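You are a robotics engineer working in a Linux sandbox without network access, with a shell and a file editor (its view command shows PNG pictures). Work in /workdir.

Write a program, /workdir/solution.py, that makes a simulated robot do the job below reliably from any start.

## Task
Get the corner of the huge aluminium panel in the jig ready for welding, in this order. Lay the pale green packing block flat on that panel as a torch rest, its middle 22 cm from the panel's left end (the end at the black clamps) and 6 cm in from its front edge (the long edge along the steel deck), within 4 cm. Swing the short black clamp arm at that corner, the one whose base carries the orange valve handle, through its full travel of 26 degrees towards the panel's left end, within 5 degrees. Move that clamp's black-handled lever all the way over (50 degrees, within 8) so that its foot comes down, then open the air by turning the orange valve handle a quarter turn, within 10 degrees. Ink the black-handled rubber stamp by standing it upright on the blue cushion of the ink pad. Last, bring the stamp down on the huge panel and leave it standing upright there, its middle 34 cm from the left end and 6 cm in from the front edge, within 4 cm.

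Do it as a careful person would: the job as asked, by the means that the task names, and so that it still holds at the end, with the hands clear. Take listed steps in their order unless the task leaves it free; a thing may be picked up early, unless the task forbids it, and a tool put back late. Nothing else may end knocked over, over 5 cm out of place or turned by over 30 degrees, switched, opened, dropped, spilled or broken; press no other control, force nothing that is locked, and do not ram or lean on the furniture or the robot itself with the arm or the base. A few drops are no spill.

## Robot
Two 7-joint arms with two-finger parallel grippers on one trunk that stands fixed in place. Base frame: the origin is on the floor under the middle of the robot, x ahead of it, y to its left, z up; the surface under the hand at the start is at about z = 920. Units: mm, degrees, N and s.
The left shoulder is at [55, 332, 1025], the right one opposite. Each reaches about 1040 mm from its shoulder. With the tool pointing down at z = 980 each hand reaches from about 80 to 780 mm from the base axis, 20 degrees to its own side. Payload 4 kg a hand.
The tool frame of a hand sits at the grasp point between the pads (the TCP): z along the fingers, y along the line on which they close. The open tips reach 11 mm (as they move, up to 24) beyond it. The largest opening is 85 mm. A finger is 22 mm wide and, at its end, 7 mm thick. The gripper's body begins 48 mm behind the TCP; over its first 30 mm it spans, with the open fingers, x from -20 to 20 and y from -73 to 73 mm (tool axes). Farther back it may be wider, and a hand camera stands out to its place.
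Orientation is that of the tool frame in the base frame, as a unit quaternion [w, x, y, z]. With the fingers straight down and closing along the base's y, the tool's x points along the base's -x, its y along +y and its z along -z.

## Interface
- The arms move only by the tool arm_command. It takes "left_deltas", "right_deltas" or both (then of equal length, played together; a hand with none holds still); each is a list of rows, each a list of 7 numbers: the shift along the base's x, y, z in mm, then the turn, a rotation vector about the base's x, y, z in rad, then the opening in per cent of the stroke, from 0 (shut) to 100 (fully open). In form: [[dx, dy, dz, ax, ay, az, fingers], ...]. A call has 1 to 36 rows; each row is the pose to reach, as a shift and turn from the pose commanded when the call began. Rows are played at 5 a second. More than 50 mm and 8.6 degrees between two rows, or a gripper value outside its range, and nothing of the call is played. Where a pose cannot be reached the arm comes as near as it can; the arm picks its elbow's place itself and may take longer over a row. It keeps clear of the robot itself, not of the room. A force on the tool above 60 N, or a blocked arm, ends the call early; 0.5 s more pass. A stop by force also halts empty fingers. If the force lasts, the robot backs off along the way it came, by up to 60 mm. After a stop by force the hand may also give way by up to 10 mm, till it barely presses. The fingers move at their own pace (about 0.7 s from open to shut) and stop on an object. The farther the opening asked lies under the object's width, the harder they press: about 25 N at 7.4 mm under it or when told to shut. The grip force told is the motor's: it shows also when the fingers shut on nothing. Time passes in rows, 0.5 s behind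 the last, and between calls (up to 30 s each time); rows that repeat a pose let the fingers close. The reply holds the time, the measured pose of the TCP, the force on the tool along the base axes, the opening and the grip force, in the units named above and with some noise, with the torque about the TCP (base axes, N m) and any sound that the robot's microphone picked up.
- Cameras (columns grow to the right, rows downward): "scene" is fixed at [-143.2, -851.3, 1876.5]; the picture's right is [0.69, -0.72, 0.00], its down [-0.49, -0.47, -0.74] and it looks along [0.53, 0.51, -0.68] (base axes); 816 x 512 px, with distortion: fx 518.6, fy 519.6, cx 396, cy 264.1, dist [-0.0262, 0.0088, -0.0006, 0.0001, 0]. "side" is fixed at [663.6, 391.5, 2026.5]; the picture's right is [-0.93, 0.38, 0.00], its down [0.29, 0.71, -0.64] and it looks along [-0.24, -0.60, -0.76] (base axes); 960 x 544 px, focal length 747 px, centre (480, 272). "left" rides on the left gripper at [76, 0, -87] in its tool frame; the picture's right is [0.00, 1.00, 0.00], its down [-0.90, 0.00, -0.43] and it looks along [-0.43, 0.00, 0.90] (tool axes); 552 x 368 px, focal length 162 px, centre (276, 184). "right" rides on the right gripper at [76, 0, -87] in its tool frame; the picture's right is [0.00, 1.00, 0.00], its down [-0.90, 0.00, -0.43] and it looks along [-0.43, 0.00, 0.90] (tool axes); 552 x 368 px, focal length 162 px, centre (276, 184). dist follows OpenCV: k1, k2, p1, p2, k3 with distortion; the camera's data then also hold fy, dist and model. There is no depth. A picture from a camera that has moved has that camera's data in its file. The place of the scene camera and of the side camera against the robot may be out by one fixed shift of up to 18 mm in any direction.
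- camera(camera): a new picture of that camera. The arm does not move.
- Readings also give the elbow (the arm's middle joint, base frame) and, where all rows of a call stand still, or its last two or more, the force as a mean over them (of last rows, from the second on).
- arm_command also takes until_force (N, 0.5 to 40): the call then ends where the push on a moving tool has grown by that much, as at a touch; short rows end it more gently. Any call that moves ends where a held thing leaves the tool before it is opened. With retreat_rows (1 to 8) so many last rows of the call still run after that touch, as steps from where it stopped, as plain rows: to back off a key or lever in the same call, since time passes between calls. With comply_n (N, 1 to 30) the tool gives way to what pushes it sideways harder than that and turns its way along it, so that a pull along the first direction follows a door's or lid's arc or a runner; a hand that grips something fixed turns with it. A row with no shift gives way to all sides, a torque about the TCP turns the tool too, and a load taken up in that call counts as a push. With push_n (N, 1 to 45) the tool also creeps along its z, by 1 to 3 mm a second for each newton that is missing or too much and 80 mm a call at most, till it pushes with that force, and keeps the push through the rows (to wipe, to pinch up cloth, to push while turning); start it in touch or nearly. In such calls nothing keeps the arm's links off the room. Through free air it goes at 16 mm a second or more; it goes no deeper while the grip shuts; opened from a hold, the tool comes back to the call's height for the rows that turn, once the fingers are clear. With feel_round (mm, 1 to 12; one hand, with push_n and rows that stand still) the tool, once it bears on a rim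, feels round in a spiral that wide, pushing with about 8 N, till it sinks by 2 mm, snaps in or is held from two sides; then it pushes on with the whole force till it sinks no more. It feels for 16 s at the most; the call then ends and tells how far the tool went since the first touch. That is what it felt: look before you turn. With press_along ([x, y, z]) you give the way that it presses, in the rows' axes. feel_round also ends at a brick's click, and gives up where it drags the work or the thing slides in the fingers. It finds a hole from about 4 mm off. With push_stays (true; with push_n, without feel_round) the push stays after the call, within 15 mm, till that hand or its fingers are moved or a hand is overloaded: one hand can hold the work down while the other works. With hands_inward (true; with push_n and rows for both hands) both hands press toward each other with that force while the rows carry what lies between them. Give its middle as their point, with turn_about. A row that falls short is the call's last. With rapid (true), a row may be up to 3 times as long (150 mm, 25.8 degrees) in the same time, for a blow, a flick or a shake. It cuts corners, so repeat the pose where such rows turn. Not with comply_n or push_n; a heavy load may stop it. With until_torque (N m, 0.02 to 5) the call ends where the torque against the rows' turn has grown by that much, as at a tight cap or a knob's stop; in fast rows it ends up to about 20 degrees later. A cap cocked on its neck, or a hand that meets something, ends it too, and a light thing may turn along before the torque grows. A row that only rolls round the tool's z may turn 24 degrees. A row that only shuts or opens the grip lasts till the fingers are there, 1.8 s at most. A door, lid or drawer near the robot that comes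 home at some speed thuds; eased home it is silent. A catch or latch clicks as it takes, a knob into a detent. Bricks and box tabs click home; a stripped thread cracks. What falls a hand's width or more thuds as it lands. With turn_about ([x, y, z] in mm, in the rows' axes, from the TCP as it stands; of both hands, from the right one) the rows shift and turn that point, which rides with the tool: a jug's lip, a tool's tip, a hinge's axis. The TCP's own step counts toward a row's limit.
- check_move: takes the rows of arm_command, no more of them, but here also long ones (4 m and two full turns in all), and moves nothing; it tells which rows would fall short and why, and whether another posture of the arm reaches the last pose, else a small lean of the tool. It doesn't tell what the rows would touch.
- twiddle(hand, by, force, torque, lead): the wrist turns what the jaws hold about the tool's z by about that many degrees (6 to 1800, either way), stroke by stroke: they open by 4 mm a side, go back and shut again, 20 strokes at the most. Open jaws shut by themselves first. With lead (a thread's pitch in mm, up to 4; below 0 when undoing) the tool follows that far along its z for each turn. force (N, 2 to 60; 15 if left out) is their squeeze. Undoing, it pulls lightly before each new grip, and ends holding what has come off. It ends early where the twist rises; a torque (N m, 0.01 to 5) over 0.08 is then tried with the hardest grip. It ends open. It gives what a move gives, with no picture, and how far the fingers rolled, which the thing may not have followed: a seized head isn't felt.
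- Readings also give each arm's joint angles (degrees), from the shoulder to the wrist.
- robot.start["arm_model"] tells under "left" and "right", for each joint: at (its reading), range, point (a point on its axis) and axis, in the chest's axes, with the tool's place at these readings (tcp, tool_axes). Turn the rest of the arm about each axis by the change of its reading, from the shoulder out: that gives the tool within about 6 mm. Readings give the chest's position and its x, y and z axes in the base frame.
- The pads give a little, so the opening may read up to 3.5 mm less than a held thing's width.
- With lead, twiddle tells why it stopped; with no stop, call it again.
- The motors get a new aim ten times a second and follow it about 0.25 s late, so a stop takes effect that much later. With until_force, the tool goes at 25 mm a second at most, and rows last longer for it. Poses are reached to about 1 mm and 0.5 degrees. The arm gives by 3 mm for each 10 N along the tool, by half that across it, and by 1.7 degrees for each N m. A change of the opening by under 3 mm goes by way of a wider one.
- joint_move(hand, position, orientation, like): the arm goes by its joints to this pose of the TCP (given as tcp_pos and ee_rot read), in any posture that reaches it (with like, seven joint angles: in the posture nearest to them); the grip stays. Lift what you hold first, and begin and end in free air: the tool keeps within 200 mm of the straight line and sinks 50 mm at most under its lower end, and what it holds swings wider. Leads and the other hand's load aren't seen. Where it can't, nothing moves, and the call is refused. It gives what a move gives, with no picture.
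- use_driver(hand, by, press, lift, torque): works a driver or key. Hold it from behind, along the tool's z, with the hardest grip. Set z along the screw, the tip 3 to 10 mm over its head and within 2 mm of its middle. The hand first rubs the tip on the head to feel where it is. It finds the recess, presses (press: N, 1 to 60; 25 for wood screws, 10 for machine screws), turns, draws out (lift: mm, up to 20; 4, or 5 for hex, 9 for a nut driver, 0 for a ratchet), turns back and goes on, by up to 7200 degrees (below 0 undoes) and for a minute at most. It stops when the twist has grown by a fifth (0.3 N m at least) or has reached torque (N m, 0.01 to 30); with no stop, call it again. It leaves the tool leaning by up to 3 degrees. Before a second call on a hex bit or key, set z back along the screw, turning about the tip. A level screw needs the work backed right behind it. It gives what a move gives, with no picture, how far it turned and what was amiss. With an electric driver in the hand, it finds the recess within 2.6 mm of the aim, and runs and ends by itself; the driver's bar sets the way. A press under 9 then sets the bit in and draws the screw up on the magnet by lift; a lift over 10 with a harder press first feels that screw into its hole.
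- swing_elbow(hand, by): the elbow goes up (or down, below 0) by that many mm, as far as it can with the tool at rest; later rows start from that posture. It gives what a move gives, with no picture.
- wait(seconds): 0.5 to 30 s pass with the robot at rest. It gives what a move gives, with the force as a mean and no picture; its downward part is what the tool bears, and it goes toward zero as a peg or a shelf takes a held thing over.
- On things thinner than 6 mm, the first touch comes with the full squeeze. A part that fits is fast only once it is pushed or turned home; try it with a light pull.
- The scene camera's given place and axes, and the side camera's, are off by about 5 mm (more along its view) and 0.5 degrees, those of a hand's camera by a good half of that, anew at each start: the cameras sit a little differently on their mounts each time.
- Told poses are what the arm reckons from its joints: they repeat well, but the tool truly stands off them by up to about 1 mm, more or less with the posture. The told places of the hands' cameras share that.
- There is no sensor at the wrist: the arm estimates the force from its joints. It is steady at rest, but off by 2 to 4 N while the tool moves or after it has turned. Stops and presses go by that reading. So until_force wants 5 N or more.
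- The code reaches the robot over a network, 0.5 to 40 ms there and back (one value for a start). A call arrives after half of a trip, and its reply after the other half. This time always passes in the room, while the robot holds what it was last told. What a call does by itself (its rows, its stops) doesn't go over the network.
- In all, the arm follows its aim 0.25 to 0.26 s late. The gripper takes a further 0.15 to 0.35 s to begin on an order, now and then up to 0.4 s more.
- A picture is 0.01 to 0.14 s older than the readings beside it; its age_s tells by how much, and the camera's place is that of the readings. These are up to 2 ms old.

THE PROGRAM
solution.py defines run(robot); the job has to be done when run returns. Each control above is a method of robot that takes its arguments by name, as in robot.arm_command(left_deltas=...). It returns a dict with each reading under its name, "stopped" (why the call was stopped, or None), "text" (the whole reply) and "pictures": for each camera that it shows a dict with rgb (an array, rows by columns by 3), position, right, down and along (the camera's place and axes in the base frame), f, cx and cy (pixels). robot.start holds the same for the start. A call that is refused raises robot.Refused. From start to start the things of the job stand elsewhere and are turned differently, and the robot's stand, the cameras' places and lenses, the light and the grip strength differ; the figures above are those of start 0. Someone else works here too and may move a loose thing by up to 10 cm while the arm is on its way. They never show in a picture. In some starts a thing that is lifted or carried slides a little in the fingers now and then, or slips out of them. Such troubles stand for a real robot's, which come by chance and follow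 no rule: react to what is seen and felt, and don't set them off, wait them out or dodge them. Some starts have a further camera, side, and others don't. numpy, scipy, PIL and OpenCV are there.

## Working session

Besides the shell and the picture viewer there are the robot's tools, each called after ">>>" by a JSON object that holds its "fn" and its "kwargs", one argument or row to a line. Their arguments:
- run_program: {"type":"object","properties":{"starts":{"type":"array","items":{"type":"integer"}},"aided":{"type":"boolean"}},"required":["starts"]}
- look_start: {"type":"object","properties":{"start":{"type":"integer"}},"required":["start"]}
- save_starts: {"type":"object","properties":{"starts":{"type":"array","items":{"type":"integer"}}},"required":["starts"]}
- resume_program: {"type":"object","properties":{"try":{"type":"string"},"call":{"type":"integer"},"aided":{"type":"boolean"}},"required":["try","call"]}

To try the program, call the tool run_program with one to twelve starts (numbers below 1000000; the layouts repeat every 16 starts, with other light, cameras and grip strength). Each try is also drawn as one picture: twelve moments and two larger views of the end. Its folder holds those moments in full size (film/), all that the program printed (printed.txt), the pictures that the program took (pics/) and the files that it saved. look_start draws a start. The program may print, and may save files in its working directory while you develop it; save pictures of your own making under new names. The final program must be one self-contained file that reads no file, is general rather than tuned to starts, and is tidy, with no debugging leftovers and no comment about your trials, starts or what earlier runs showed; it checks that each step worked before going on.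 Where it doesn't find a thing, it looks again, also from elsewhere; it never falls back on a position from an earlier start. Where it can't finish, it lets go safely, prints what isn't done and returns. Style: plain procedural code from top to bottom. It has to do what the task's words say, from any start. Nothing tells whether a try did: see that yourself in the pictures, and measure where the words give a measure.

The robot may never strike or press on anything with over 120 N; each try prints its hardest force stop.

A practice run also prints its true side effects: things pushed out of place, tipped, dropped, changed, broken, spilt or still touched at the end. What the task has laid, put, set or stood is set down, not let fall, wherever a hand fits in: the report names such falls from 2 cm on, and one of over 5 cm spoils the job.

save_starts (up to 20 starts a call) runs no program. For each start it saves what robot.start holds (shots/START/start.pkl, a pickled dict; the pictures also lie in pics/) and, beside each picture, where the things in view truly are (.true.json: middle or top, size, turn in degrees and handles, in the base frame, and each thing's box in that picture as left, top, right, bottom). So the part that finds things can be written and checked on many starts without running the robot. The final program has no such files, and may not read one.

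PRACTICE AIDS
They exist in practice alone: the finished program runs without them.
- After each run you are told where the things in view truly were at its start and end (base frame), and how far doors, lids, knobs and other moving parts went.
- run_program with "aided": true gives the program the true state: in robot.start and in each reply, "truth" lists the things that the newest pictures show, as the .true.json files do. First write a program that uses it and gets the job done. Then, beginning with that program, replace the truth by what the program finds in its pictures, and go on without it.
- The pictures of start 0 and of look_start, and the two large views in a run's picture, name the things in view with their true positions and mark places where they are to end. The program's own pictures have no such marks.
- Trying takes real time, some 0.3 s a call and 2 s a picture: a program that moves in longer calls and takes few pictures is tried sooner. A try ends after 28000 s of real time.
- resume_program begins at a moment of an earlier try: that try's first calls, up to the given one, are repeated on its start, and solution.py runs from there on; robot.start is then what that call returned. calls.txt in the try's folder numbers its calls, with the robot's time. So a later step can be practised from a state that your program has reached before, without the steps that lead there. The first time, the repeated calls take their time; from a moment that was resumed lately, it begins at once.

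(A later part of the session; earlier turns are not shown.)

>>> {"fn": "run_program", "kwargs": {
  "starts": [3,5],
  "aided": true
}}

```text
start 3: the program ran to its end; ended at 297 s after 176 calls; force stops 0; side effects: stamp tipped; shim block on the floor; shim block was dropped, not set down; stamp was dropped, not set down; rubber stamp was let fall 6 cm into its place; picture: runs/013_start3/film.png
truly, at the start (base frame, mm): packing block middle [226.0, -631.0, 928.0], turned 73.0 degrees; large aluminium panel middle [1600.0, -1700.0, 895.0], turned -90.0 degrees; front short clamp arm middle [414.0, -240.0, 1123.0], turned to -26.0 degrees (shut 0.0, open -26.0); front short clamp lever middle [528.0, -343.0, 1215.0], turned to 0.0 degrees (shut 0.0, open 50.0); orange air valve lever middle [265.0, -153.0, 1111.0], turned to 0.0 degrees (shut 0.0, open 90.0); rubber stamp middle [373.0, -579.0, 957.0], turned -168.0 degrees; ink pad top [296.0, -812.0, 934.0], turned -61.0 degrees; front long clamp arm middle [348.0, 249.0, 1099.0], turned to 0.0 degrees (shut 0.0, open -55.0); ink pad middle [328.0, -794.0, 928.0], turned -61.0 degrees; front long clamp foot middle [348.0, 683.0, 1005.0], slid to 0.0 (shut 0.0, open 44.0); aluminium test panel middle [190.0, -1060.0, 931.0], turned -87.0 degrees
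truly, at the end (base frame, mm): large aluminium panel middle [1600.0, -1700.0, 895.0], turned -90.0 degrees; front short clamp arm middle [414.0, -240.0, 1123.0], turned to -26.0 degrees (shut 0.0, open -26.0); front short clamp lever middle [528.0, -343.0, 1215.0], turned to 0.0 degrees (shut 0.0, open 50.0); orange air valve lever middle [265.0, -153.0, 1111.0], turned to 0.0 degrees (shut 0.0, open 90.0); rubber stamp middle [523.0, -579.0, 933.0], turned -155.0 degrees; ink pad top [296.0, -812.0, 934.0], turned -61.0 degrees; front long clamp arm middle [348.0, 249.0, 1099.0], turned to 0.0 degrees (shut 0.0, open -55.0); ink pad middle [328.0, -794.0, 928.0], turned -61.0 degrees; front long clamp foot middle [348.0, 683.0, 1005.0], slid to 0.0 (shut 0.0, open 44.0)
truly, parts that move: front short clamp arm turns from 0 (shut) to -26 (open) degrees: -26 at the start, -26 to -26 on the way, -26 at the end; front short clamp lever turns from 0 (shut) to 50 (open) degrees: 0 at the start, 0 to 0 on the way, 0 at the end; orange air valve lever turns from 0 (shut) to 90 (open) degrees: 0 at the start, 0 to 0 on the way, 0 at the end; front long clamp arm turns from 0 (shut) to -55 (open) degrees: 0 at the start, 0 to 0 on the way, 0 at the end; front long clamp foot slides from 0 (shut) to 44 (open) mm: 0 at the start, 0 to 0 on the way, 0 at the end; front short clamp foot slides from 0 (shut) to 44 (open) mm: 0 at the start, 0 to 0 on the way, 0 at the end
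Done: find the jig
Done: lay the packing block on the panel
dropped block (205, -330) 90 -> [-127.  769.    8.] -47.0 180 [0.0, 16.0] call 38
  recovered False
dropped stamp (205, -430) 0 -> [ 183. -379.  933.] -155.0 87 [902.0, 963.0] call 71
  recovered False
dropped stamp (205, -430) 90 -> [ 183. -379.  933.] -155.0 87 [902.0, 963.0] call 130
  recovered False
Not done: swing the short clamp arm; move the clamp's lever over; open the air valve; ink the stamp; stand the stamp on the panel; confirm that block and stamp are in place

start 5: the program ran to its end; ended at 240 s after 114 calls; force stops 0; side effects: stamp tipped; stamp on the floor; picture: runs/013_start5/film.png
truly, at the start (base frame, mm): packing block middle [305.0, -575.0, 928.0], turned -77.0 degrees; large aluminium panel middle [1650.0, -1700.0, 895.0], turned -90.0 degrees; front short clamp arm middle [464.0, -240.0, 1123.0], turned to -26.0 degrees (shut 0.0, open -26.0); front short clamp lever middle [578.0, -343.0, 1215.0], turned to 0.0 degrees (shut 0.0, open 50.0); orange air valve lever middle [315.0, -153.0, 1111.0], turned to 0.0 degrees (shut 0.0, open 90.0); rubber stamp middle [399.0, -566.0, 957.0], turned -159.0 degrees; ink pad top [251.0, -735.0, 934.0], turned -171.0 degrees; front long clamp arm middle [398.0, 249.0, 1099.0], turned to 0.0 degrees (shut 0.0, open -55.0); ink pad middle [256.0, -771.0, 928.0], turned -171.0 degrees; front long clamp lever middle [434.0, 588.0, 1233.0], turned to 0.0 degrees (shut 0.0, open 70.0); front long clamp foot middle [398.0, 683.0, 1005.0], slid to 0.0 (shut 0.0, open 44.0); wire brush middle [9.0, -984.0, 940.0], turned -90.0 degrees
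truly, at the end (base frame, mm): packing block middle [678.0, -421.0, 951.0], turned -90.0 degrees; large aluminium panel middle [1650.0, -1700.0, 895.0], turned -90.0 degrees; front short clamp arm middle [464.0, -240.0, 1123.0], turned to -26.0 degrees (shut 0.0, open -26.0); front short clamp lever middle [578.0, -343.0, 1215.0], turned to 0.0 degrees (shut 0.0, open 50.0); orange air valve lever middle [315.0, -153.0, 1111.0], turned to 0.0 degrees (shut 0.0, open 90.0); ink pad top [251.0, -735.0, 934.0], turned -171.0 degrees; front long clamp arm middle [398.0, 249.0, 1099.0], turned to 0.0 degrees (shut 0.0, open -55.0); ink pad middle [256.0, -771.0, 928.0], turned -171.0 degrees; front long clamp lever middle [434.0, 588.0, 1233.0], turned to 0.0 degrees (shut 0.0, open 70.0); aluminium test panel middle [240.0, -1060.0, 931.0], turned -87.0 degrees; front long clamp foot middle [398.0, 683.0, 1005.0], slid to 0.0 (shut 0.0, open 44.0); aluminium test panel middle [450.0, -1040.0, 931.0], turned -94.0 degrees; wire brush middle [9.0, -984.0, 940.0], turned -90.0 degrees
truly, parts that move: front short clamp arm turns from 0 (shut) to -26 (open) degrees: -26 at the start, -26 to -26 on the way, -26 at the end; front short clamp lever turns from 0 (shut) to 50 (open) degrees: 0 at the start, 0 to 0 on the way, 0 at the end; orange air valve lever turns from 0 (shut) to 90 (open) degrees: 0 at the start, 0 to 0 on the way, 0 at the end; front long clamp arm turns from 0 (shut) to -55 (open) degrees: 0 at the start, 0 to 0 on the way, 0 at the end; front long clamp lever turns from 0 (shut) to 70 (open) degrees: 0 at the start, 0 to 0 on the way, 0 at the end; front long clamp foot slides from 0 (shut) to 44 (open) mm: 0 at the start, 0 to 0 on the way, 0 at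 the end; front short clamp foot slides from 0 (shut) to 44 (open) mm: 0 at the start, 0 to 0 on the way, 0 at the end
Done: find the jig
Done: lay the packing block on the panel
dropped block (222, -330) 90 -> [ 286. -220.  951.] -90.0 0 [943.0, 959.0] call 33
  recovered True
dropped block (190, -330) 60 -> [ 286. -220.  951.] -90.0 0 [943.0, 959.0] call 44
  recovered True
dropped stamp (225, -430) 90 -> [208.  55. 374.] -92.0 35 [325.0, 423.0] call 63
  recovered False
dropped stamp (185, -430) 45 -> [221. 257.  80.] -94.0 35 [31.0, 128.0] call 94
  recovered False
Not done: swing the short clamp arm; move the clamp's lever over; open the air valve; ink the stamp; stand the stamp on the panel; confirm that block and stamp are in place
```

```bash
cd /workdir && sh dev/build.sh && cat dev/build.sh && cat src/a_head.py src/b_move.py
```

```text
1065 solution.py
cd /workdir; cat src/a_head.py src/b_move.py src/c_see.py src/d_task.py $1 > solution.py; python3 -m py_compile solution.py; wc -l solution.py
"""Gets the panel's corner ready for welding: block, clamp arm, lever, valve, ink, stamp.

The jig is located in the pictures, and one arm then does all the steps. Every motion is
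planned against a simple model of the arm and the jig, and every step is checked by feel
and with the hand's camera. Lengths are in mm; poses are 4 x 4 matrices in the base frame.
"""
from itertools import product
from types import SimpleNamespace

import cv2
import numpy as np
from scipy.ndimage import map_coordinates
from scipy.spatial.transform import Rotation

X, Y, Z = np.eye(3)

# The jig's own frame: origin on the floor under the short clamp's pillar, x towards the
# panel, y towards the long clamp. A bar is (one end, other end, width, height), and may
# add the radius of its upright edges.
DECK_Z = 920                      # top of the deck and of the beam
STRIP_Z = 943                     # top of the panel along its front edge
CARRY_Z = STRIP_Z + 15            # underside of a thing that is carried
PANEL_FRONT, PANEL_LEFT = 225, 0  # x of the panel's front edge, y of its left end
DECK_MIDDLE = (-30, -420, DECK_Z)  # of its part beside the clamp
WORK_AREA = ((-330, 450), (-820, -150))
BLOCK_GOAL = (PANEL_FRONT + 60, PANEL_LEFT - 220, STRIP_Z)
STAMP_GOAL = (PANEL_FRONT + 60, PANEL_LEFT - 340, STRIP_Z)
SURFACE_BARS = [
    ((-3000, 0, 720), (3000, 0, 720), 6000, 400),       # the level of deck and beam
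    ((225, -1540, 903), (2300, -1540, 903), 2910, 80),  # the panel's raised parts
]
FIXED_BARS = [
    ((-45, -2000, 915), (-45, -695, 915), 390, 56),     # test pieces on the deck
    ((-405, -1250, 925), (-405, -570, 925), 120, 76),   # brush and pads on the deck
    ((0, -135, 920), (0, 305, 920), 200, 44),           # base plate
    ((0, -108, 970), (0, 270, 970), 178, 100),          # base
    ((-47, 0, 1100), (47, 0, 1100), 94, 190, 47),       # short clamp's pillar
    ((-80, -80, 1100), (-10, -30, 1100), 36, 190),      # its hoses
    ((-90, 19, 1066), (-60, 19, 1066), 32, 112),        # valve body
    ((9, 121, 1100), (9, 215, 1100), 94, 190, 47),      # long clamp's pillar
    ((2, 160, 1110), (2, 330, 1110), 126, 200),         # its hoses
    ((9, 168, 1065), (9, 940, 1065), 86, 170),          # long clamp's arm
    ((9, 535, 1200), (9, 800, 1200), 130, 160),         # its cylinder
    ((45, 755, 1240), (45, 815, 1240), 28, 166),        # its lever
]
# Lines that run through black and through light parts of the jig.
DARK_LINES = [((x, -90, 1000), (x, 250, 1000)) for x in (-70, 70)] + [
    ((-70, -90, 950), (70, -90, 950)), ((0, 0, 1030), (0, 0, 1160)), ((9, 168, 1030), (9, 168, 1160)),
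    ((9, 230, 1110), (9, 880, 1110)), ((60, -33, 1110), (240, -131, 1110))]
LIGHT_LINES = [((x, -250, 920), (x, 900, 920)) for x in (-125, 160)] + [
    ((-120, -170, 920), (160, -170, 920)), ((-300, -400, 920), (150, -400, 920)),
    ((290, -250, 943), (290, -650, 943)), ((-80, 350, 920), (-80, 900, 920))]
# Sharp edges of the jig, each with the direction of its lighter side.
JIG_EDGES = [
    ((-100, -138, 920), (100, -138, 920), -Y), ((-88, -109, 932), (88, -109, 932), -Y),
    ((-100, -138, 920), (-100, 305, 920), -X), ((100, -138, 920), (100, 305, 920), X),
    ((-145, -300, 920), (-145, 100, 920), X), ((185, -700, 920), (185, -100, 920), -X),
    ((230, -700, 943), (230, -100, 943), X), ((-400, -302, 920), (-145, -302, 920), -Y),
    ((-145, -303, 920), (185, -303, 920), -Y), ((-145, -299, 920), (185, -299, 920), Y)]
# The short clamp arm, in its own frame: x along the arm from the pillar.
ARM_HEADING = -28.6
ARM_PUSH_POINT = (262, -50, 1108)
ARM_BARS = [
    ((0, 0, 1132), (137, 0, 1132), 102, 204),           # cheeks
    ((120, 0, 1198), (200, 0, 1155), 86, 62),           # piston rod and links
    ((130, 0, 1096), (284, 0, 1096), 96, 102),          # body and nose
    ((262, 0, 1138), (324, 0, 1072), 84, 38),           # tip of the nose
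    ((-18, 0, 1265), (131, 0, 1217), 66, 78),           # air cylinder
    ((35, 45, 1220), (100, 45, 1220), 60, 150),         # its hoses
    ((244, 0, 1022), (320, 0, 1022), 76, 72),           # foot
]
# The lever, in its own frame: origin on its axle, axes as the arm's while it is up.
LEVER_PIVOT = (199.5, -35.8, 1163)
KNOB_NECK, KNOB_BALL = np.array([42, 0, 61]), np.array([59, 0, 103])
LEVER_BARS = [((5, 0, 5), KNOB_NECK, 14, 18), (KNOB_NECK, (64, 0, 115), 25, 25)]
# The valve handle, in its own frame: origin on its spindle, x along the handle.
VALVE_PIVOT = (-74, 19, 1112)
VALVE_BARS = [((0, 0, 0), (66, 0, 0), 19, 9)]

# How each moving part is worked: its travel and how far to feel for its end stop (degrees), the
# opening on the way to it and while moving it, the width of its handle, the push that it may take.
PARTS = {
    "arm": SimpleNamespace(travel=26, beyond=4, opening=0, gap=0, width=0, push=22),
    "lever": SimpleNamespace(travel=50, beyond=7, opening=50, gap=0, width=24, push=18),
    "valve": SimpleNamespace(travel=90, beyond=12, opening=42, gap=22, width=19, push=15),
}

# Loose things, each in its own frame: origin in the middle of its underside, x along it. The bars
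# enclose it. The slabs (length, width, bottom, top) are its coloured body, the labels are slabs
# that may hide some of it, the balls (height, radius) are its black handle. A rest is a way to lie:
# (pose, degrees after which it looks alike, likelihood).
UPRIGHT = (np.eye(4), 180, 1.0)
TOPPLED = (np.array([(1, 0, 0, 0), (0, 0, -1, 0), (0, 1, 0, 12), (0, 0, 0, 1)]), 360, 0.9)
THINGS = {
    "pad": SimpleNamespace(
        colour="blue", rests=[UPRIGHT], bars=[((-55, 0, 8), (55, 0, 8), 216, 16)],
        slabs=[(102, 64, 12, 14)], labels=[], balls=[]),
    "block": SimpleNamespace(
        colour="green", rests=[UPRIGHT], bars=[((-36, 0, 8), (36, 0, 8), 40, 16)],
        slabs=[(71, 39, 0, 4), (68, 34, 4, 10), (65, 29, 10, 16)], labels=[], balls=[]),
    "stamp": SimpleNamespace(
        colour="wood", rests=[UPRIGHT, TOPPLED],
        bars=[((-31, 0, 11), (31, 0, 11), 28, 22), ((-17, 0, 50), (17, 0, 50), 34, 56)],
        slabs=[(61, 25, 2, 18)], labels=[(56, 26, 1, 17)], balls=[(23, 6), (34, 6), (46, 8), (61, 14)]),
}
STAMP_KNOB, CUSHION_TOP = 60, 14  # heights above the underside
NARROWEST_HOLD = 24               # at a smaller opening, block or stamp has slipped out
# Hue, its spread and saturation.
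COLOURS = {"green": (153, 25, 0.16), "wood": (28, 9, 0.45), "blue": (222, 12, 0.45), "orange": (12, 7, 0.6)}

# The robot: its mast and head as bars, its hand as balls (x, y, z, radius) in the tool frame.
TRUNK_BARS = [((-87, 0, 1100), (-23, 0, 1100), 64, 800), ((-125, 0, 1545), (75, 0, 1545), 230, 170)]
HAND_BALLS = [(0, 0, z, 42) for z in (-110, -140, -175, -210, -245, -280)] + [
    (0, -22, -72, 26), (0, 22, -72, 26), (0, -48, -88, 23), (0, 48, -88, 23),
    (-42, 0, -95, 20), (-42, 0, -118, 20), (80, 0, -98, 28), (55, 0, -120, 18),
    (60, -28, -162, 28), (60, 28, -162, 28)]
CAMERA_MOUNT = (76, 0, -87)
FULL_GAP = 85.0
LEAST_ROOM, PLENTY_OF_ROOM = 5, 25
BLOCKED = 2000                    # cost of a motion that can't be made


# ---------------------------------------------------------------- geometry

def unit(v):
    return v / np.linalg.norm(v, axis=-1, keepdims=True)


def shift(steps):
    poses = np.tile(np.eye(4), np.shape(steps)[:-1] + (1, 1))
    poses[..., :3, 3] = steps
    return poses


def spin(vectors):
    poses = shift(np.zeros(np.shape(vectors)))
    matrices = Rotation.from_rotvec(np.reshape(vectors, (-1, 3))).as_matrix()
    poses[..., :3, :3] = matrices.reshape(np.shape(vectors) + (3,))
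    return poses


def turn(axis, degrees):
    return spin(np.multiply.outer(np.radians(degrees), axis))


def apply(poses, points):
    """Points (n, 3) carried by one pose or by an array of poses."""
    return np.asarray(points) @ np.swapaxes(poses[..., :3, :3], -1, -2) + poses[..., None, :3, 3]


def place(pose, point):
    return pose[:3, :3] @ point + pose[:3, 3]


def heading(poses):
    return np.degrees(np.arctan2(poses[..., 1, 0], poses[..., 0, 0]))


def wrap(angle, period=360):
    return (angle + period / 2) % period - period / 2


def difference(a, b):
    """Shift and rotation vector, in base axes, from the poses a to the poses b."""
    matrices = b[..., :3, :3] @ np.swapaxes(a[..., :3, :3], -1, -2)
    vectors = Rotation.from_matrix(matrices.reshape(-1, 3, 3)).as_rotvec()
    return b[..., :3, 3] - a[..., :3, 3], vectors.reshape(matrices.shape[:-1])


def moved(poses, steps, vectors):
    """Poses after a shift and a rotation, both in base axes."""
    origins = poses[..., :3, 3]
    return shift(origins + steps) @ spin(vectors) @ shift(-origins) @ poses


def between(a, b, shares):
    steps, vectors = difference(a, b)
    shares = np.asarray(shares)[..., None]
    return moved(a, shares * steps, shares * vectors)


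def apart(a, b, radius=230):
    """Length of the way between poses; a turn counts as the arc that it makes at that radius."""
    steps, vectors = difference(a, b)
    return np.hypot(np.linalg.norm(steps, axis=-1), radius * np.linalg.norm(vectors, axis=-1))


def subdivided(path, longest):
    """The poses of a path after its first, with more between them where a leg is too long."""
    return np.concatenate([between(a, b, np.linspace(0, 1, int(apart(a, b, 60) / longest) + 2)[1:])
                           for a, b in zip(path, path[1:])])


# ---------------------------------------------------------------- model of the room

def hinge_pose(cell, part, angle=None):
    """Frame of a moving part, that many degrees into its travel (default: as last seen)."""
    angle = cell.angles[part] if angle is None else angle
    if part == "arm":
        return cell.jig @ turn(Z, ARM_HEADING + angle)
    if part == "lever":
        return hinge_pose(cell, "arm") @ shift(LEVER_PIVOT) @ turn(Y, angle)
    return cell.jig @ shift(VALVE_PIVOT) @ turn(Z, 90 + angle)


def box_of(pose, one_end, other_end, width, height, radius=0):
    """A bar as (middle, axes, half sizes, radius of its upright edges) in the base frame."""
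    a, b = apply(pose, [one_end, other_end])
    along = unit(b - a)
    across = unit(np.cross(pose[:3, 2], along))
    axes = np.column_stack([along, across, np.cross(along, across)])
    return (a + b) / 2, axes, np.array([np.linalg.norm(b - a), width, height]) / 2, radius


def obstacles(cell, without=(), **angles):
    """Boxes round all that the arm must miss, with moving parts at the given angles."""
    state = SimpleNamespace(jig=cell.jig, angles={**cell.angles, **angles})
    groups = {"surfaces": (cell.jig, SURFACE_BARS), "fixed": (cell.jig, FIXED_BARS),
              "arm": (hinge_pose(state, "arm"), ARM_BARS),
              "lever": (hinge_pose(state, "lever"), LEVER_BARS),
              "valve": (hinge_pose(state, "valve"), VALVE_BARS),
              "robot": (np.eye(4), TRUNK_BARS + idle_arm_bars(cell))}
    groups.update({name: (pose, THINGS[name].bars) for name, pose in cell.things.items()})
    return [box_of(pose, *bar) for name, (pose, bars) in groups.items() if name not in without for bar in bars]


def stage_of(cell, gap, held=(), touched=(), **angles):
    """The opening at some point of a motion, and what the hand and the fingers must miss there."""
    return SimpleNamespace(gap=gap, boxes=obstacles(cell, held, **angles),
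                           finger_boxes=obstacles(cell, held + touched, **angles))


def idle_arm_bars(cell):
    hand = "left" if cell.hand == "right" else "right"
    tool, points, _ = forward(cell.arms[hand], joints(cell, hand)[None])
    shoulder, elbow, wrist = points[0, [1, 3, 5]]
    return [(shoulder, elbow, 150, 150), (elbow, wrist, 150, 150),
            (place(tool[0], -370 * Z), place(tool[0], 30 * Z), 200, 200)]


def clearance(balls, boxes):
    """Least distance of balls (..., n, 4) from boxes with slightly rounded edges."""
    flat = np.ascontiguousarray(balls.reshape(-1, 4).T, dtype=np.float32)
    least = np.full(flat.shape[1], np.inf, np.float32)
    for middle, axes, half, radius in boxes:
        rounding = min(10.0, float(half.min()))
        corner = max(radius - rounding, 0)
        out = np.abs(np.float32(axes.T) @ flat[:3] - np.float32(middle @ axes)[:, None])
        out = np.maximum(out - np.float32(half - rounding - (corner, corner, 0))[:, None], 0) ** 2
        aside = np.maximum(np.sqrt(out[0] + out[1]) - corner, 0) ** 2
        least = np.minimum(least, np.sqrt(aside + out[2]) - rounding)
    return (least - flat[3]).reshape(balls.shape[:-1]).min(-1)


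# ---------------------------------------------------------------- model of the arm

def read_arm(start, hand):
    model = start["arm_model"][hand]
    chest = shift(start["chest position"])
    chest[:3, :3] = np.transpose(start["chest axes"])
    tool = shift(model["tcp"])
    tool[:3, :3] = Rotation.from_matrix(np.transpose(model["tool_axes"])).as_matrix()
    low, high = np.radians(model["range"]).T
    return SimpleNamespace(at=np.radians(model["at"]), low=low, high=high, tool=chest @ tool,
                           points=apply(chest, model["point"]),
                           axes=unit(np.array(model["axis"]) @ chest[:3, :3].T))


def forward(arm, q):
    """Tool poses, joint points and joint axes for the postures q (n, 7)."""
    pose = np.tile(np.eye(4), (len(q), 1, 1))
    points, axes = np.zeros((2, len(q), 7, 3))
    for j, (point, axis) in enumerate(zip(arm.points, arm.axes)):
        points[:, j] = pose[:, :3, :3] @ point + pose[:, :3, 3]
        axes[:, j] = pose[:, :3, :3] @ axis
        twist = np.zeros((4, 4))
        twist[:3] = np.column_stack([np.cross(np.eye(3), axis), np.cross(point, axis)])
        angle = (q[:, j] - arm.at[j])[:, None, None]
        pose = pose @ (np.eye(4) + np.sin(angle) * twist + (1 - np.cos(angle)) * (twist @ twist))
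    return pose @ arm.tool, points, axes


def inverse(arm, targets, q):
    """Postures that the arm takes from q for target poses close by, and which of them got there."""
    for _ in range(3):
        tool, points, axes = forward(arm, q)
        steps, vectors = difference(tool, targets)
        error = np.hstack([steps / 300, vectors])
        jacobian = np.concatenate([np.cross(axes, tool[:, None, :3, 3] - points) / 300, axes], 2)
        square = np.swapaxes(jacobian, 1, 2) @ jacobian + 2e-4 * np.eye(6)
        change = (jacobian @ np.linalg.solve(square, error[..., None]))[..., 0]
        q = q + change / np.maximum(1, np.abs(change).max(1, keepdims=True) / 0.6)
    return q, np.linalg.norm(error, axis=1) < 0.005


def tip_reach(gap):
    """How far the fingertips stand beyond the TCP at this opening."""
    return 24.4 - 13.4 * (max(gap - 10, 0) / 75) ** 2.2


def carried_balls(poses, balls):
    balls = np.array(balls, float)
    middles = apply(poses, balls[:, :3])
    return np.concatenate([middles, np.broadcast_to(balls[:, 3:], middles.shape[:-1] + (1,))], -1)


def finger_balls(gap):
    shape = [(x, 4, back, 7) for x, back in product((-5, 5), (5, 18, 31))] + [(0, 9, 46, 15), (0, 17, 62, 20)]
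    return [(x, side * (gap / 2 + out), tip_reach(gap) - back, radius)
            for side in (-1, 1) for x, out, back, radius in shape]


def hand_room(poses, stage):
    """Clearance of the hand and of the fingers, as (..., 2)."""
    return np.stack([clearance(carried_balls(poses, HAND_BALLS), stage.boxes),
                     clearance(carried_balls(poses, finger_balls(stage.gap)), stage.finger_boxes) + 3], -1)


def arm_room(arm, q, stage):
    """Clearance of the arm's links, and on a like scale the travel left to its joints, as (n, 2)."""
    tool, points, axes = forward(arm, q)
    shoulder, elbow, wrist = points[:, 1], points[:, 3], points[:, 5]
    links = [(shoulder + s * (elbow - shoulder), 54) for s in (0.3, 0.45, 0.6, 0.73, 0.86)]
    links += [(elbow + s * (wrist - elbow), 47) for s in (0.45, 0.58, 0.71, 0.84)]
    links += [(elbow + s * (wrist - elbow) + out * axes[:, 3], 50)
              for s, out in ((0, -15), (0, 35), (0.15, 25), (0.3, 15))]
    links += [(wrist + out * axes[:, 5], 45) for out in (-20, 20)]
    balls = np.stack([np.column_stack([p, np.full(len(q), radius)]) for p, radius in links], 1)
    hand = apply(tool, [(0, 0, 0), (30, 0, -110)])
    own = np.linalg.norm(points[:, :3, None] - hand[:, None], axis=-1).min((1, 2)) - 150
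    left = np.degrees(np.minimum(q - arm.low, arm.high - q)) * (1, 2, 1, 1.2, 1, 2, 1.2)
    return np.column_stack([0.6 * np.minimum(clearance(balls, stage.boxes), own), left.min(1)])


# ---------------------------------------------------------------- planning

def grips(rolls, pitches, tip_gap=None):
    """Tool poses that come down a frame's z onto its origin, rolled about z and pitched about
    the closing line. With tip_gap the fingertips' lowest edge is at the origin, else the pads."""
    roll, pitch = np.transpose(list(product(rolls, pitches)))
    contact = 6 * Z if tip_gap is None else tip_reach(tip_gap) * Z - np.outer(11 * np.sign(pitch), X)
    return turn(Z, roll) @ turn(Y, 180 + pitch) @ shift(-contact)


def lean(poses):
    """Degrees by which tool poses lean from pointing straight down."""
    return np.degrees(np.arccos(np.clip(-poses[..., 2, 2], -1, 1)))


def tightness(rooms):
    """Cost of having only so much room: none with plenty, prohibitive below the least."""
    lack = np.maximum(PLENTY_OF_ROOM - rooms, 0) / (PLENTY_OF_ROOM - LEAST_ROOM)
    return (30 * lack ** 2 + BLOCKED * lack * (lack > 1)).sum(-1)


def bowed_routes(here, goals, bows, rolls):
    """Smooth ways from here to each goal pose. Each has three bows, a shift and a turn apiece,
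    along it, and may add a full roll of the tool in order to go round the other way."""
    s = np.linspace(0, 1, 25)[1:]
    weights = np.column_stack([4 * s * (1 - s) ** 3, 6 * s ** 2 * (1 - s) ** 2, 4 * s ** 3 * (1 - s)])
    offsets = weights @ bows * np.minimum(apart(here, goals) / 250, 1)[:, None, None]
    routes = moved(between(here, goals[:, None], s), 200 * offsets[..., :3], 0.3 * offsets[..., 3:])
    return routes @ turn(Z, np.outer(rolls, s))


def rate_motions(cell, routes, air, paths, stages):
    """Cost of going along each route and then along its path, and the postures on the way."""
    arm, here = cell.arms[cell.hand], tool_pose(cell)
    postures = [np.tile(joints(cell), (len(routes), 1))]
    # A route keeps extra room, except where it leaves a tight place or enters one.
    doubt = cell.doubt * np.array([1, 1, 0.6, 0])
    room_now = np.append(hand_room(here, air), arm_room(arm, postures[0][:1], air)) - doubt
    leaving = 0.15 * apart(here, routes)[..., None] + np.minimum(room_now - LEAST_ROOM - 2, 0)
    entering = 0.15 * apart(routes, routes[:, -1:])[..., None]
    extra = doubt + np.minimum(np.minimum(leaving, entering), (12, 12, 6, 0))
    costs = 0.02 * apart(routes[:, :-1], routes[:, 1:]).sum(1)
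    rooms = []
    for poses, stage in zip(np.hstack([routes, paths]).swapaxes(0, 1), [air] * routes.shape[1] + stages):
        q, reached = inverse(arm, poses, postures[-1])
        postures.append(q)
        rooms.append(arm_room(arm, q, stage))
        costs += BLOCKED * ~reached
    on_route, on_path = np.split(np.stack(rooms, 1), [routes.shape[1]], 1)
    for tight in (tightness(np.dstack([hand_room(routes, air), on_route]) - extra), tightness(on_path)):
        costs += tight.max(1) + 2 * tight.mean(1)
    return costs + (postures[-1][:, ::2] ** 2).sum(1), np.stack(postures[1:], 1)


def choose_motion(cell, paths, costs, stages, held=()):
    """Picks, from the tool paths (n, k, 4, 4) with their k stages, the best that the arm can get
    to and follow. Returns the route to its start, the postures on the way and the path, or None."""
    arm, random = cell.arms[cell.hand], cell.random
    wrists = apply(paths @ np.linalg.inv(arm.tool), arm.points[[5]])
    span = np.linalg.norm(arm.points[[3, 5]] - arm.points[[1, 3]], axis=1).sum()
    costs = costs + BLOCKED * (np.linalg.norm(wrists - arm.points[1], axis=-1).max((1, 2)) > span)
    for k, stage in enumerate(stages):
        costs[costs < BLOCKED] += tightness(hand_room(paths[costs < BLOCKED, k], stage))
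    order = np.argsort(costs)[:np.sum(costs < BLOCKED)]
    if not len(order):
        return None

    # Each round keeps the ten best motions and fills up with variations of them.
    count, air = 150, stage_of(cell, finger_gap(cell), held)
    index, rolls, bows = np.full(count, order[0]), np.zeros(count), np.zeros((count, 3, 6))
    for round_number in range(30):
        varied = np.arange(count) >= 10
        redrawn = varied & (random.random((2, count)) < (0.3 if round_number else 1))
        index = np.where(redrawn[0], order[((len(order) + 1) ** random.random(count)).astype(int) - 1], index)
        rolls = np.where(redrawn[1], random.choice((0, 0, 360, -360), count), rolls)
        bows += random.normal(size=bows.shape) * (varied * random.random(count) ** 2)[:, None, None]
        routes = bowed_routes(tool_pose(cell), paths[index, 0], bows, rolls)
        total, postures = rate_motions(cell, routes, air, paths[index], stages)
        total += costs[index]
        best = total.argmin()
        if total[best] < costs.min() + 10 * (round_number + 1):
            break
        parents = np.tile(np.argsort(total)[:10], count // 10)
        index, rolls, bows, routes, postures, total = (
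            x[parents] for x in (index, rolls, bows, routes, postures, total))
    best = total.argmin()
    cell.debug = (round_number, round(costs.min()), round(costs[index[best]]), round(total[best]))
    return (routes[best], postures[best], paths[index[best]]) if total[best] < BLOCKED else None


# ---------------------------------------------------------------- moving

def joints(cell, hand=None):
    return np.radians(cell.readings[f"{hand or cell.hand}_joint angles"])


def finger_gap(cell):
    return cell.readings[f"{cell.hand}_finger_gap"]


def tool_force(cell):
    return np.array(cell.readings[f"{cell.hand}_wrist_force"])


def tool_pose(cell):
    pose = shift(cell.readings[f"{cell.hand}_tcp_pos"])
    pose[:3, :3] = Rotation.from_quat(np.roll(cell.readings[f"{cell.hand}_ee_rot"], -1)).as_matrix()
    return pose


def play(cell, poses, gap, **options):
    """Plays tool poses as rows. Returns why the robot stopped early, or None."""
    for first in range(0, len(poses), 36):
        steps, vectors = difference(tool_pose(cell), np.array(poses[first:first + 36]))
        rows = np.column_stack([steps, vectors, np.full(len(steps), np.clip(100 * gap / FULL_GAP, 0, 100))])
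        cell.readings.update(cell.robot.arm_command(**{f"{cell.hand}_deltas": rows.tolist()}, **options))
        if cell.readings["stopped"]:
            break
    return cell.readings["stopped"]


def glide(cell, path, gap, speed=100, **options):
    """Moves the tool through the poses of path at about that many mm a second, easing in and out."""
    path = np.array([tool_pose(cell), *path])
    marks = np.concatenate([[0], np.cumsum(apart(path[:-1], path[1:]) + 1e-6)])
    shares = np.linspace(0, 1, int(marks[-1] / speed * 5) + 3)[1:]
    shares -= 0.4 * np.sin(2 * np.pi * shares) / (2 * np.pi)
    spots = np.interp(shares * marks[-1], marks, np.arange(len(path)))
    legs = np.minimum(spots.astype(int), len(path) - 2)
    return play(cell, between(path[legs], path[legs + 1], spots - legs), gap, **options)


def set_fingers(cell, gap):
    if abs(finger_gap(cell) - gap) > 1:
        play(cell, [tool_pose(cell)] * 5, gap)


def reach(cell, paths, costs, stages):
    """Takes the empty hand to the start of the best of these paths. Returns that path, or None."""
    for _ in range(6):
        motion = choose_motion(cell, paths, costs, stages)
        if motion is None:
            return None
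        route, postures, path = motion
        for part in np.array_split(np.arange(len(route)), 1 + int(apart(route[:-1], route[1:]).sum() / 250)):
            stopped = glide(cell, route[part], finger_gap(cell), 120)
            if stopped or np.abs(joints(cell) - postures[part[-1]]).max() > 0.2:
                break
        else:
            set_fingers(cell, stages[0].gap)
            return path
    return None
```

```bash
cd /workdir && cat src/c_see.py
```

```text
# ---------------------------------------------------------------- seeing

def prepare(camera, data):
    """A picture with its colour cast and brightness evened out, and its camera's geometry."""
    rgb = cv2.GaussianBlur(np.float32(data["rgb"]), (0, 0), 0.7)
    grey = rgb.mean(2)
    low, high = np.percentile(grey, (50, 85))
    white = np.median(rgb[(grey >= low) & (grey <= high)], 0) + 1
    hue, saturation, value = cv2.split(cv2.cvtColor(rgb / white, cv2.COLOR_RGB2HSV))
    lens = np.array([[data["f"], 0, data["cx"] - 0.5], [0, data.get("fy") or data["f"], data["cy"] - 0.5], Z])
    down, right = (np.indices(grey.shape) - lens[[1, 0], 2, None, None]) / data["f"]
    own_fingers = (camera in ("left", "right")) & (down > 0.08) & (np.abs(right) < 0.6 + down)
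    return SimpleNamespace(
        hue=hue, saturation=saturation, value=value, open_view=~own_fingers, lens=lens,
        distortion=np.zeros(5) if data.get("dist") is None else np.array(data["dist"], float),
        position=np.array(data["position"], float), axes=np.array([data["right"], data["down"], data["along"]]))


def look(cell, camera=None):
    camera = camera or cell.hand
    picture = prepare(camera, cell.robot.camera(camera=camera)["pictures"][camera])
    picture.position += cell.mount_errors[camera] @ picture.axes
    return picture


def ramp(values, low, high):
    return np.clip((values - low) / (high - low), 0, 1)


def coloured(picture, colour):
    """For each pixel, from 0 to 1, how clearly it has that colour."""
    hue, spread, saturation = COLOURS[colour]
    return (ramp(np.abs(wrap(picture.hue - hue)), 1.5 * spread, spread) * ramp(picture.value, 0.12, 0.25)
            * ramp(picture.saturation, 0.3 * saturation, 0.7 * saturation))


def sample(picture, layer, points, outside=0):
    """Values of a layer of the picture where it shows the points (..., 3)."""
    x, y, depth = np.moveaxis((points - picture.position) @ picture.axes.T, -1, 0)
    x, y = np.where(depth > 10, np.array([x, y]) / np.maximum(depth, 10), 3).clip(-3, 3)
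    k1, k2, p1, p2, k3 = picture.distortion
    r2 = np.minimum(x * x + y * y, 2)
    scale = 1 + r2 * (k1 + r2 * (k2 + r2 * k3)) + 2 * (p1 * y + p2 * x)
    (fx, _, cx), (_, fy, cy) = picture.lens[:2]
    pixels = [cy + fy * (scale * y + p1 * r2), cx + fx * (scale * x + p2 * r2)]
    return map_coordinates(np.float32(layer), pixels, order=1, cval=outside)


def rays(picture, pixels):
    """Directions, in the base frame, in which the pixels (n, 2) look."""
    flat = cv2.undistortPoints(np.float64(pixels).reshape(-1, 1, 2), picture.lens, picture.distortion)
    return unit(np.column_stack([flat[:, 0], np.ones(len(flat))]) @ picture.axes)


def points_on(lines, spacing):
    return np.concatenate([np.linspace(a, b, int(np.linalg.norm(np.subtract(a, b)) / spacing) + 2) for a, b in lines])


def mount_error(picture, tool):
    """How far a hand's camera sits off its stated place, in its own axes, judged by the open fingertips."""
    shade, outlines, error = np.log(picture.value + 0.1), [], np.zeros(3)
    for margin in (-1, 1):
        x, inner, outer, z = 10 + margin, FULL_GAP / 2 - margin, FULL_GAP / 2 + 7 + margin, 10 + margin
        corners = np.array([(x, outer, -4), (x, outer, z), (x, inner, z), (-x, inner, z), (-x, inner, -22)])
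        outline = np.vstack(np.linspace(corners[:-1], corners[1:], 10))
        outlines.append(apply(tool, np.vstack([outline, outline * (1, -1, 1)])))
    for step in (1, 0.2):
        errors = error + step * np.array(list(product(range(-10, 11), repeat=3)))
        inside, outside = (sample(picture, shade, points - (errors @ picture.axes)[:, None]) for points in outlines)
        contrast = np.tanh(outside - inside).clip(0).mean(1)
        error = errors[np.argmax(contrast - errors ** 2 @ (1e-3, 1e-3, 3e-4))]
    return error


def best_nearby(score, poses, step, steps, turns=(0,)):
    """The pose that scores best on a level grid round the given poses, and its score."""
    grid = [(step * i, step * j, 0) for i, j in product(range(-steps, steps + 1), repeat=2)]
    trials = moved(np.reshape(poses, (-1, 1, 1, 4, 4)), np.array(grid)[:, None], np.outer(np.radians(turns), Z))
    trials = trials.reshape(-1, 4, 4)
    scores = np.concatenate([score(some) for some in np.array_split(trials, len(trials) // 1000 + 1)])
    return trials[scores.argmax()], scores.max()


def main_heading(pictures):
    """The heading, to within quarter turns, that most level straight edges in the pictures have."""
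    normals = [np.zeros((0, 3))]
    for picture in pictures:
        lines = cv2.createLineSegmentDetector().detect(np.uint8(np.clip(180 * picture.value, 0, 255)))[0]
        if lines is not None:
            ends = lines.reshape(-1, 2, 2)
            columns, rows = ends.mean(1).astype(int).T
            normals.append(np.cross(rays(picture, ends[:, 0]), rays(picture, ends[:, 1]))[picture.open_view[rows, columns]]
                           * picture.lens[0, 0])
    normals = np.concatenate(normals)
    trials = np.arange(-45, 45, 0.05)
    misses = wrap(np.degrees(np.arctan2(normals[:, 1], normals[:, 0])) - trials[:, None], 90)
    return trials[np.argmax(np.exp(-misses ** 2) @ np.abs(normals[:, 2]) ** 1.5)]


def jig_roughly(pictures):
    """The jig's frame from where the pictures show its black clamps on light ground, and a score."""
    dark, light = points_on(DARK_LINES, 50), points_on(LIGHT_LINES, 100)
    handle = [np.add(VALVE_PIVOT, 40 * Y)]
    layers = [((ramp(p.value, 0.75, 0.45) - 0.5) * p.open_view,
               cv2.blur(cv2.dilate(coloured(p, "orange"), np.ones((13, 13))), (13, 13))) for p in pictures]

    def score(poses):
        return sum(sample(p, darkness, apply(poses, dark)).mean(1) - sample(p, darkness, apply(poses, light)).mean(1)
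                   + 0.3 * sample(p, orange, apply(poses, handle))[:, 0] for p, (darkness, orange) in zip(pictures, layers))

    pose, _ = best_nearby(score, turn(Z, main_heading(pictures)), 30, 30, (0, 90, 180, 270))
    return best_nearby(score, pose, 5, 10)


def jig_exactly(picture, rough):
    """The jig's frame from the edges of beam, panel and clamp base in a close picture, and a score."""
    shade = np.log(picture.value + 0.1)
    darker = np.concatenate([points_on([line], 12) - 2 * towards for *line, towards in JIG_EDGES])
    lighter = np.concatenate([points_on([line], 12) + 2 * towards for *line, towards in JIG_EDGES])
    crosswise = darker[:, 0] == lighter[:, 0]

    def score(poses):
        a, b = (sample(picture, np.where(picture.open_view, shade, np.nan), apply(poses, side), np.nan)
                for side in (darker, lighter))
        contrast = np.nan_to_num(np.tanh(3 * (b - a)))
        return np.sqrt(contrast[:, crosswise].sum(1).clip(0) * contrast[:, ~crosswise].sum(1).clip(0))

    pose = rough @ turn(Z, np.clip(wrap(main_heading([picture]) - heading(rough), 90), -2, 2))
    pose, _ = best_nearby(score, pose, 2, 30)
    return best_nearby(score, pose, 0.5, 4)


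def seen_from(frame, point):
    return place(np.linalg.inv(frame), point)


def ground_height(cell, name, point):
    """Height of what a thing would rest on at that point."""
    if name != "pad" and "pad" in cell.things and np.all(np.abs(seen_from(cell.things["pad"], point)[:2]) < (55, 36)):
        return cell.things["pad"][2, 3] + CUSHION_TOP
    return STRIP_Z if seen_from(cell.jig, point)[0] > PANEL_FRONT else DECK_Z


def silhouettes(kind, poses, eye, directions):
    """For each pose of a thing and each line of sight, whether that meets the thing at all,
    its coloured body clear of any label, and its black handle."""
    axes = np.float32(poses[:, :3, :3].transpose(2, 0, 1))
    eye = np.float32((axes * (eye - poses[:, :3, 3])).sum(2, keepdims=True))
    directions = axes @ np.float32(directions.T) + 1e-9
    depths = []
    for length, width, bottom, top in kind.slabs + kind.labels:
        a, b = ((np.float32(corner)[:, None, None] - eye) / directions
                for corner in ((-length / 2, -width / 2, bottom), (length / 2, width / 2, top)))
        near, far = np.minimum(a, b).max(0), np.maximum(a, b).min(0)
        depths.append(np.where(near < far, near, np.inf))
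    body, label = (np.min(some, 0, initial=np.inf) for some in np.split(np.array(depths), [len(kind.slabs)]))
    handle = np.zeros(body.shape, bool)
    for height, radius in kind.balls:
        middle = np.float32(height * Z)[:, None, None] - eye
        handle |= (middle ** 2).sum(0) - (middle * directions).sum(0) ** 2 < radius ** 2
    return (body < np.inf) | handle, (body < label) & ~handle, handle


def fit_thing(kind, picture, colour, point, ground):
    """The pose near a point in which a thing overlaps best with what the picture shows, and that overlap."""
    ray = unit(point - picture.position)
    across = unit(np.cross(ray, picture.axes[1]))
    number = np.arange(1500)[:, None]
    disc = np.sqrt(number / 1500) * (np.cos(2.4 * number) * across + np.sin(2.4 * number) * np.cross(ray, across))
    points = point + 80 * disc
    directions = unit(points - picture.position)
    seen = sample(picture, colour, points)
    dark = sample(picture, ramp(picture.value, 0.6, 0.4), points, 0.7) * (1 - seen)
    # Black or wood may be a finger or the stamp in front of the thing, and hardly counts against a pose.
    absent = (1 - seen) * (1 - 0.8 * np.maximum(dark, sample(picture, coloured(picture, "wood"), points)))

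    def overlap(poses):
        whole, body, handle = silhouettes(kind, poses, picture.position, directions)
        return (whole @ seen + handle @ dark / 2) / (1 + seen.sum() + body @ absent + handle @ (1 - seen) / 2)

    fits = []
    for rest, period, belief in kind.rests:
        pose, _ = best_nearby(overlap, shift([*point[:2], ground]) @ rest, 7, 4, range(0, period, 15))
        pose, _ = best_nearby(overlap, pose, 2.5, 3, range(-12, 13, 4))
        pose, score = best_nearby(overlap, pose, 0.8, 2, range(-3, 4))
        fits.append((pose, belief * score))
    fit_thing.debug = [round(float(f[1]), 2) for f in fits]
    return max(fits, key=lambda fit: fit[1])


def spot(cell, name, picture, least=0.6):
    """Notes where the picture shows a loose thing at rest. Tells whether it shows it that clearly."""
    colour = coloured(picture, THINGS[name].colour)
    _, _, sizes, middles = cv2.connectedComponentsWithStats(np.uint8(colour > 0.5))
    best, best_score = None, least
    for blob in 1 + np.argsort(-sizes[1:, cv2.CC_STAT_AREA])[:30]:
        ray, point = rays(picture, middles[blob])[0], place(cell.jig, DECK_MIDDLE)
        for _ in range(2):
            ground = ground_height(cell, name, point)
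            distance = (ground + 12 - picture.position[2]) / min(ray[2], -0.01)
            point = picture.position + distance * ray
        area = sizes[blob, cv2.CC_STAT_AREA] * (distance / picture.lens[0, 0]) ** 2
        if area > 60 and all(low < at < high for at, (low, high) in zip(seen_from(cell.jig, point), WORK_AREA)):
            pose, score = fit_thing(THINGS[name], picture, colour, point, ground)
            # A grazing view, or one past the fingers, deserves less trust.
            score *= ramp(-ray[2], 0, 0.6) * (0.85 + 0.15 * sample(picture, picture.open_view, point[None])[0])
            if score > best_score:
                best, best_score = pose, score
                cell.fit = score
    if best is not None:
        cell.things[name] = best
    return best is not None


def see(cell, name):
    """Looks for a thing with the hand's camera, and notes the others where they show clearly."""
    picture = look(cell)
    found = {other: spot(cell, other, picture, 0.6 if other == name else 0.78) for other in THINGS}
    return found[name]


def see_from_afar(cell, name):
    """Looks for a thing with the fixed cameras, which place it only roughly."""
    cameras = [camera for camera in ("scene", "side") if camera in cell.robot.start["pictures"]]
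    return any(spot(cell, name, look(cell, camera)) for camera in cameras)


def see_valve(cell):
    """Notes how far the hand's camera shows the orange handle turned, and shifts the jig's frame
    sideways to match it. Tells whether the handle is seen."""
    picture, shut = look(cell), hinge_pose(cell, "valve", 0)
    orange = coloured(picture, "orange")
    inside, outside = (np.array([(a, -y, 4), (b, -y, 4), (b, y, 4), (a, y, 4)])
                       for a, b, y in ((19, 63, 7), (14, 68, 11)))
    inside, outside = (points_on(zip(corners, np.roll(corners, 1, 0)), 3) for corners in (inside, outside))

    def score(poses):
        return (sample(picture, orange, apply(poses, inside)).mean(1)
                - sample(picture, orange, apply(poses, outside)).mean(1))

    pose, _ = best_nearby(score, shut, 2, 8, range(-12, 103, 3))
    pose, fit = best_nearby(score, pose, 0.5, 5, range(-4, 5))
    if fit > 0.5:
        cell.angles["valve"] = np.clip(wrap(heading(pose) - heading(shut)), 0, PARTS["valve"].travel)
        cell.jig = shift(-seen_from(pose, shut[:3, 3])[1] * pose[:3, 1]) @ cell.jig
    return fit > 0.5
```

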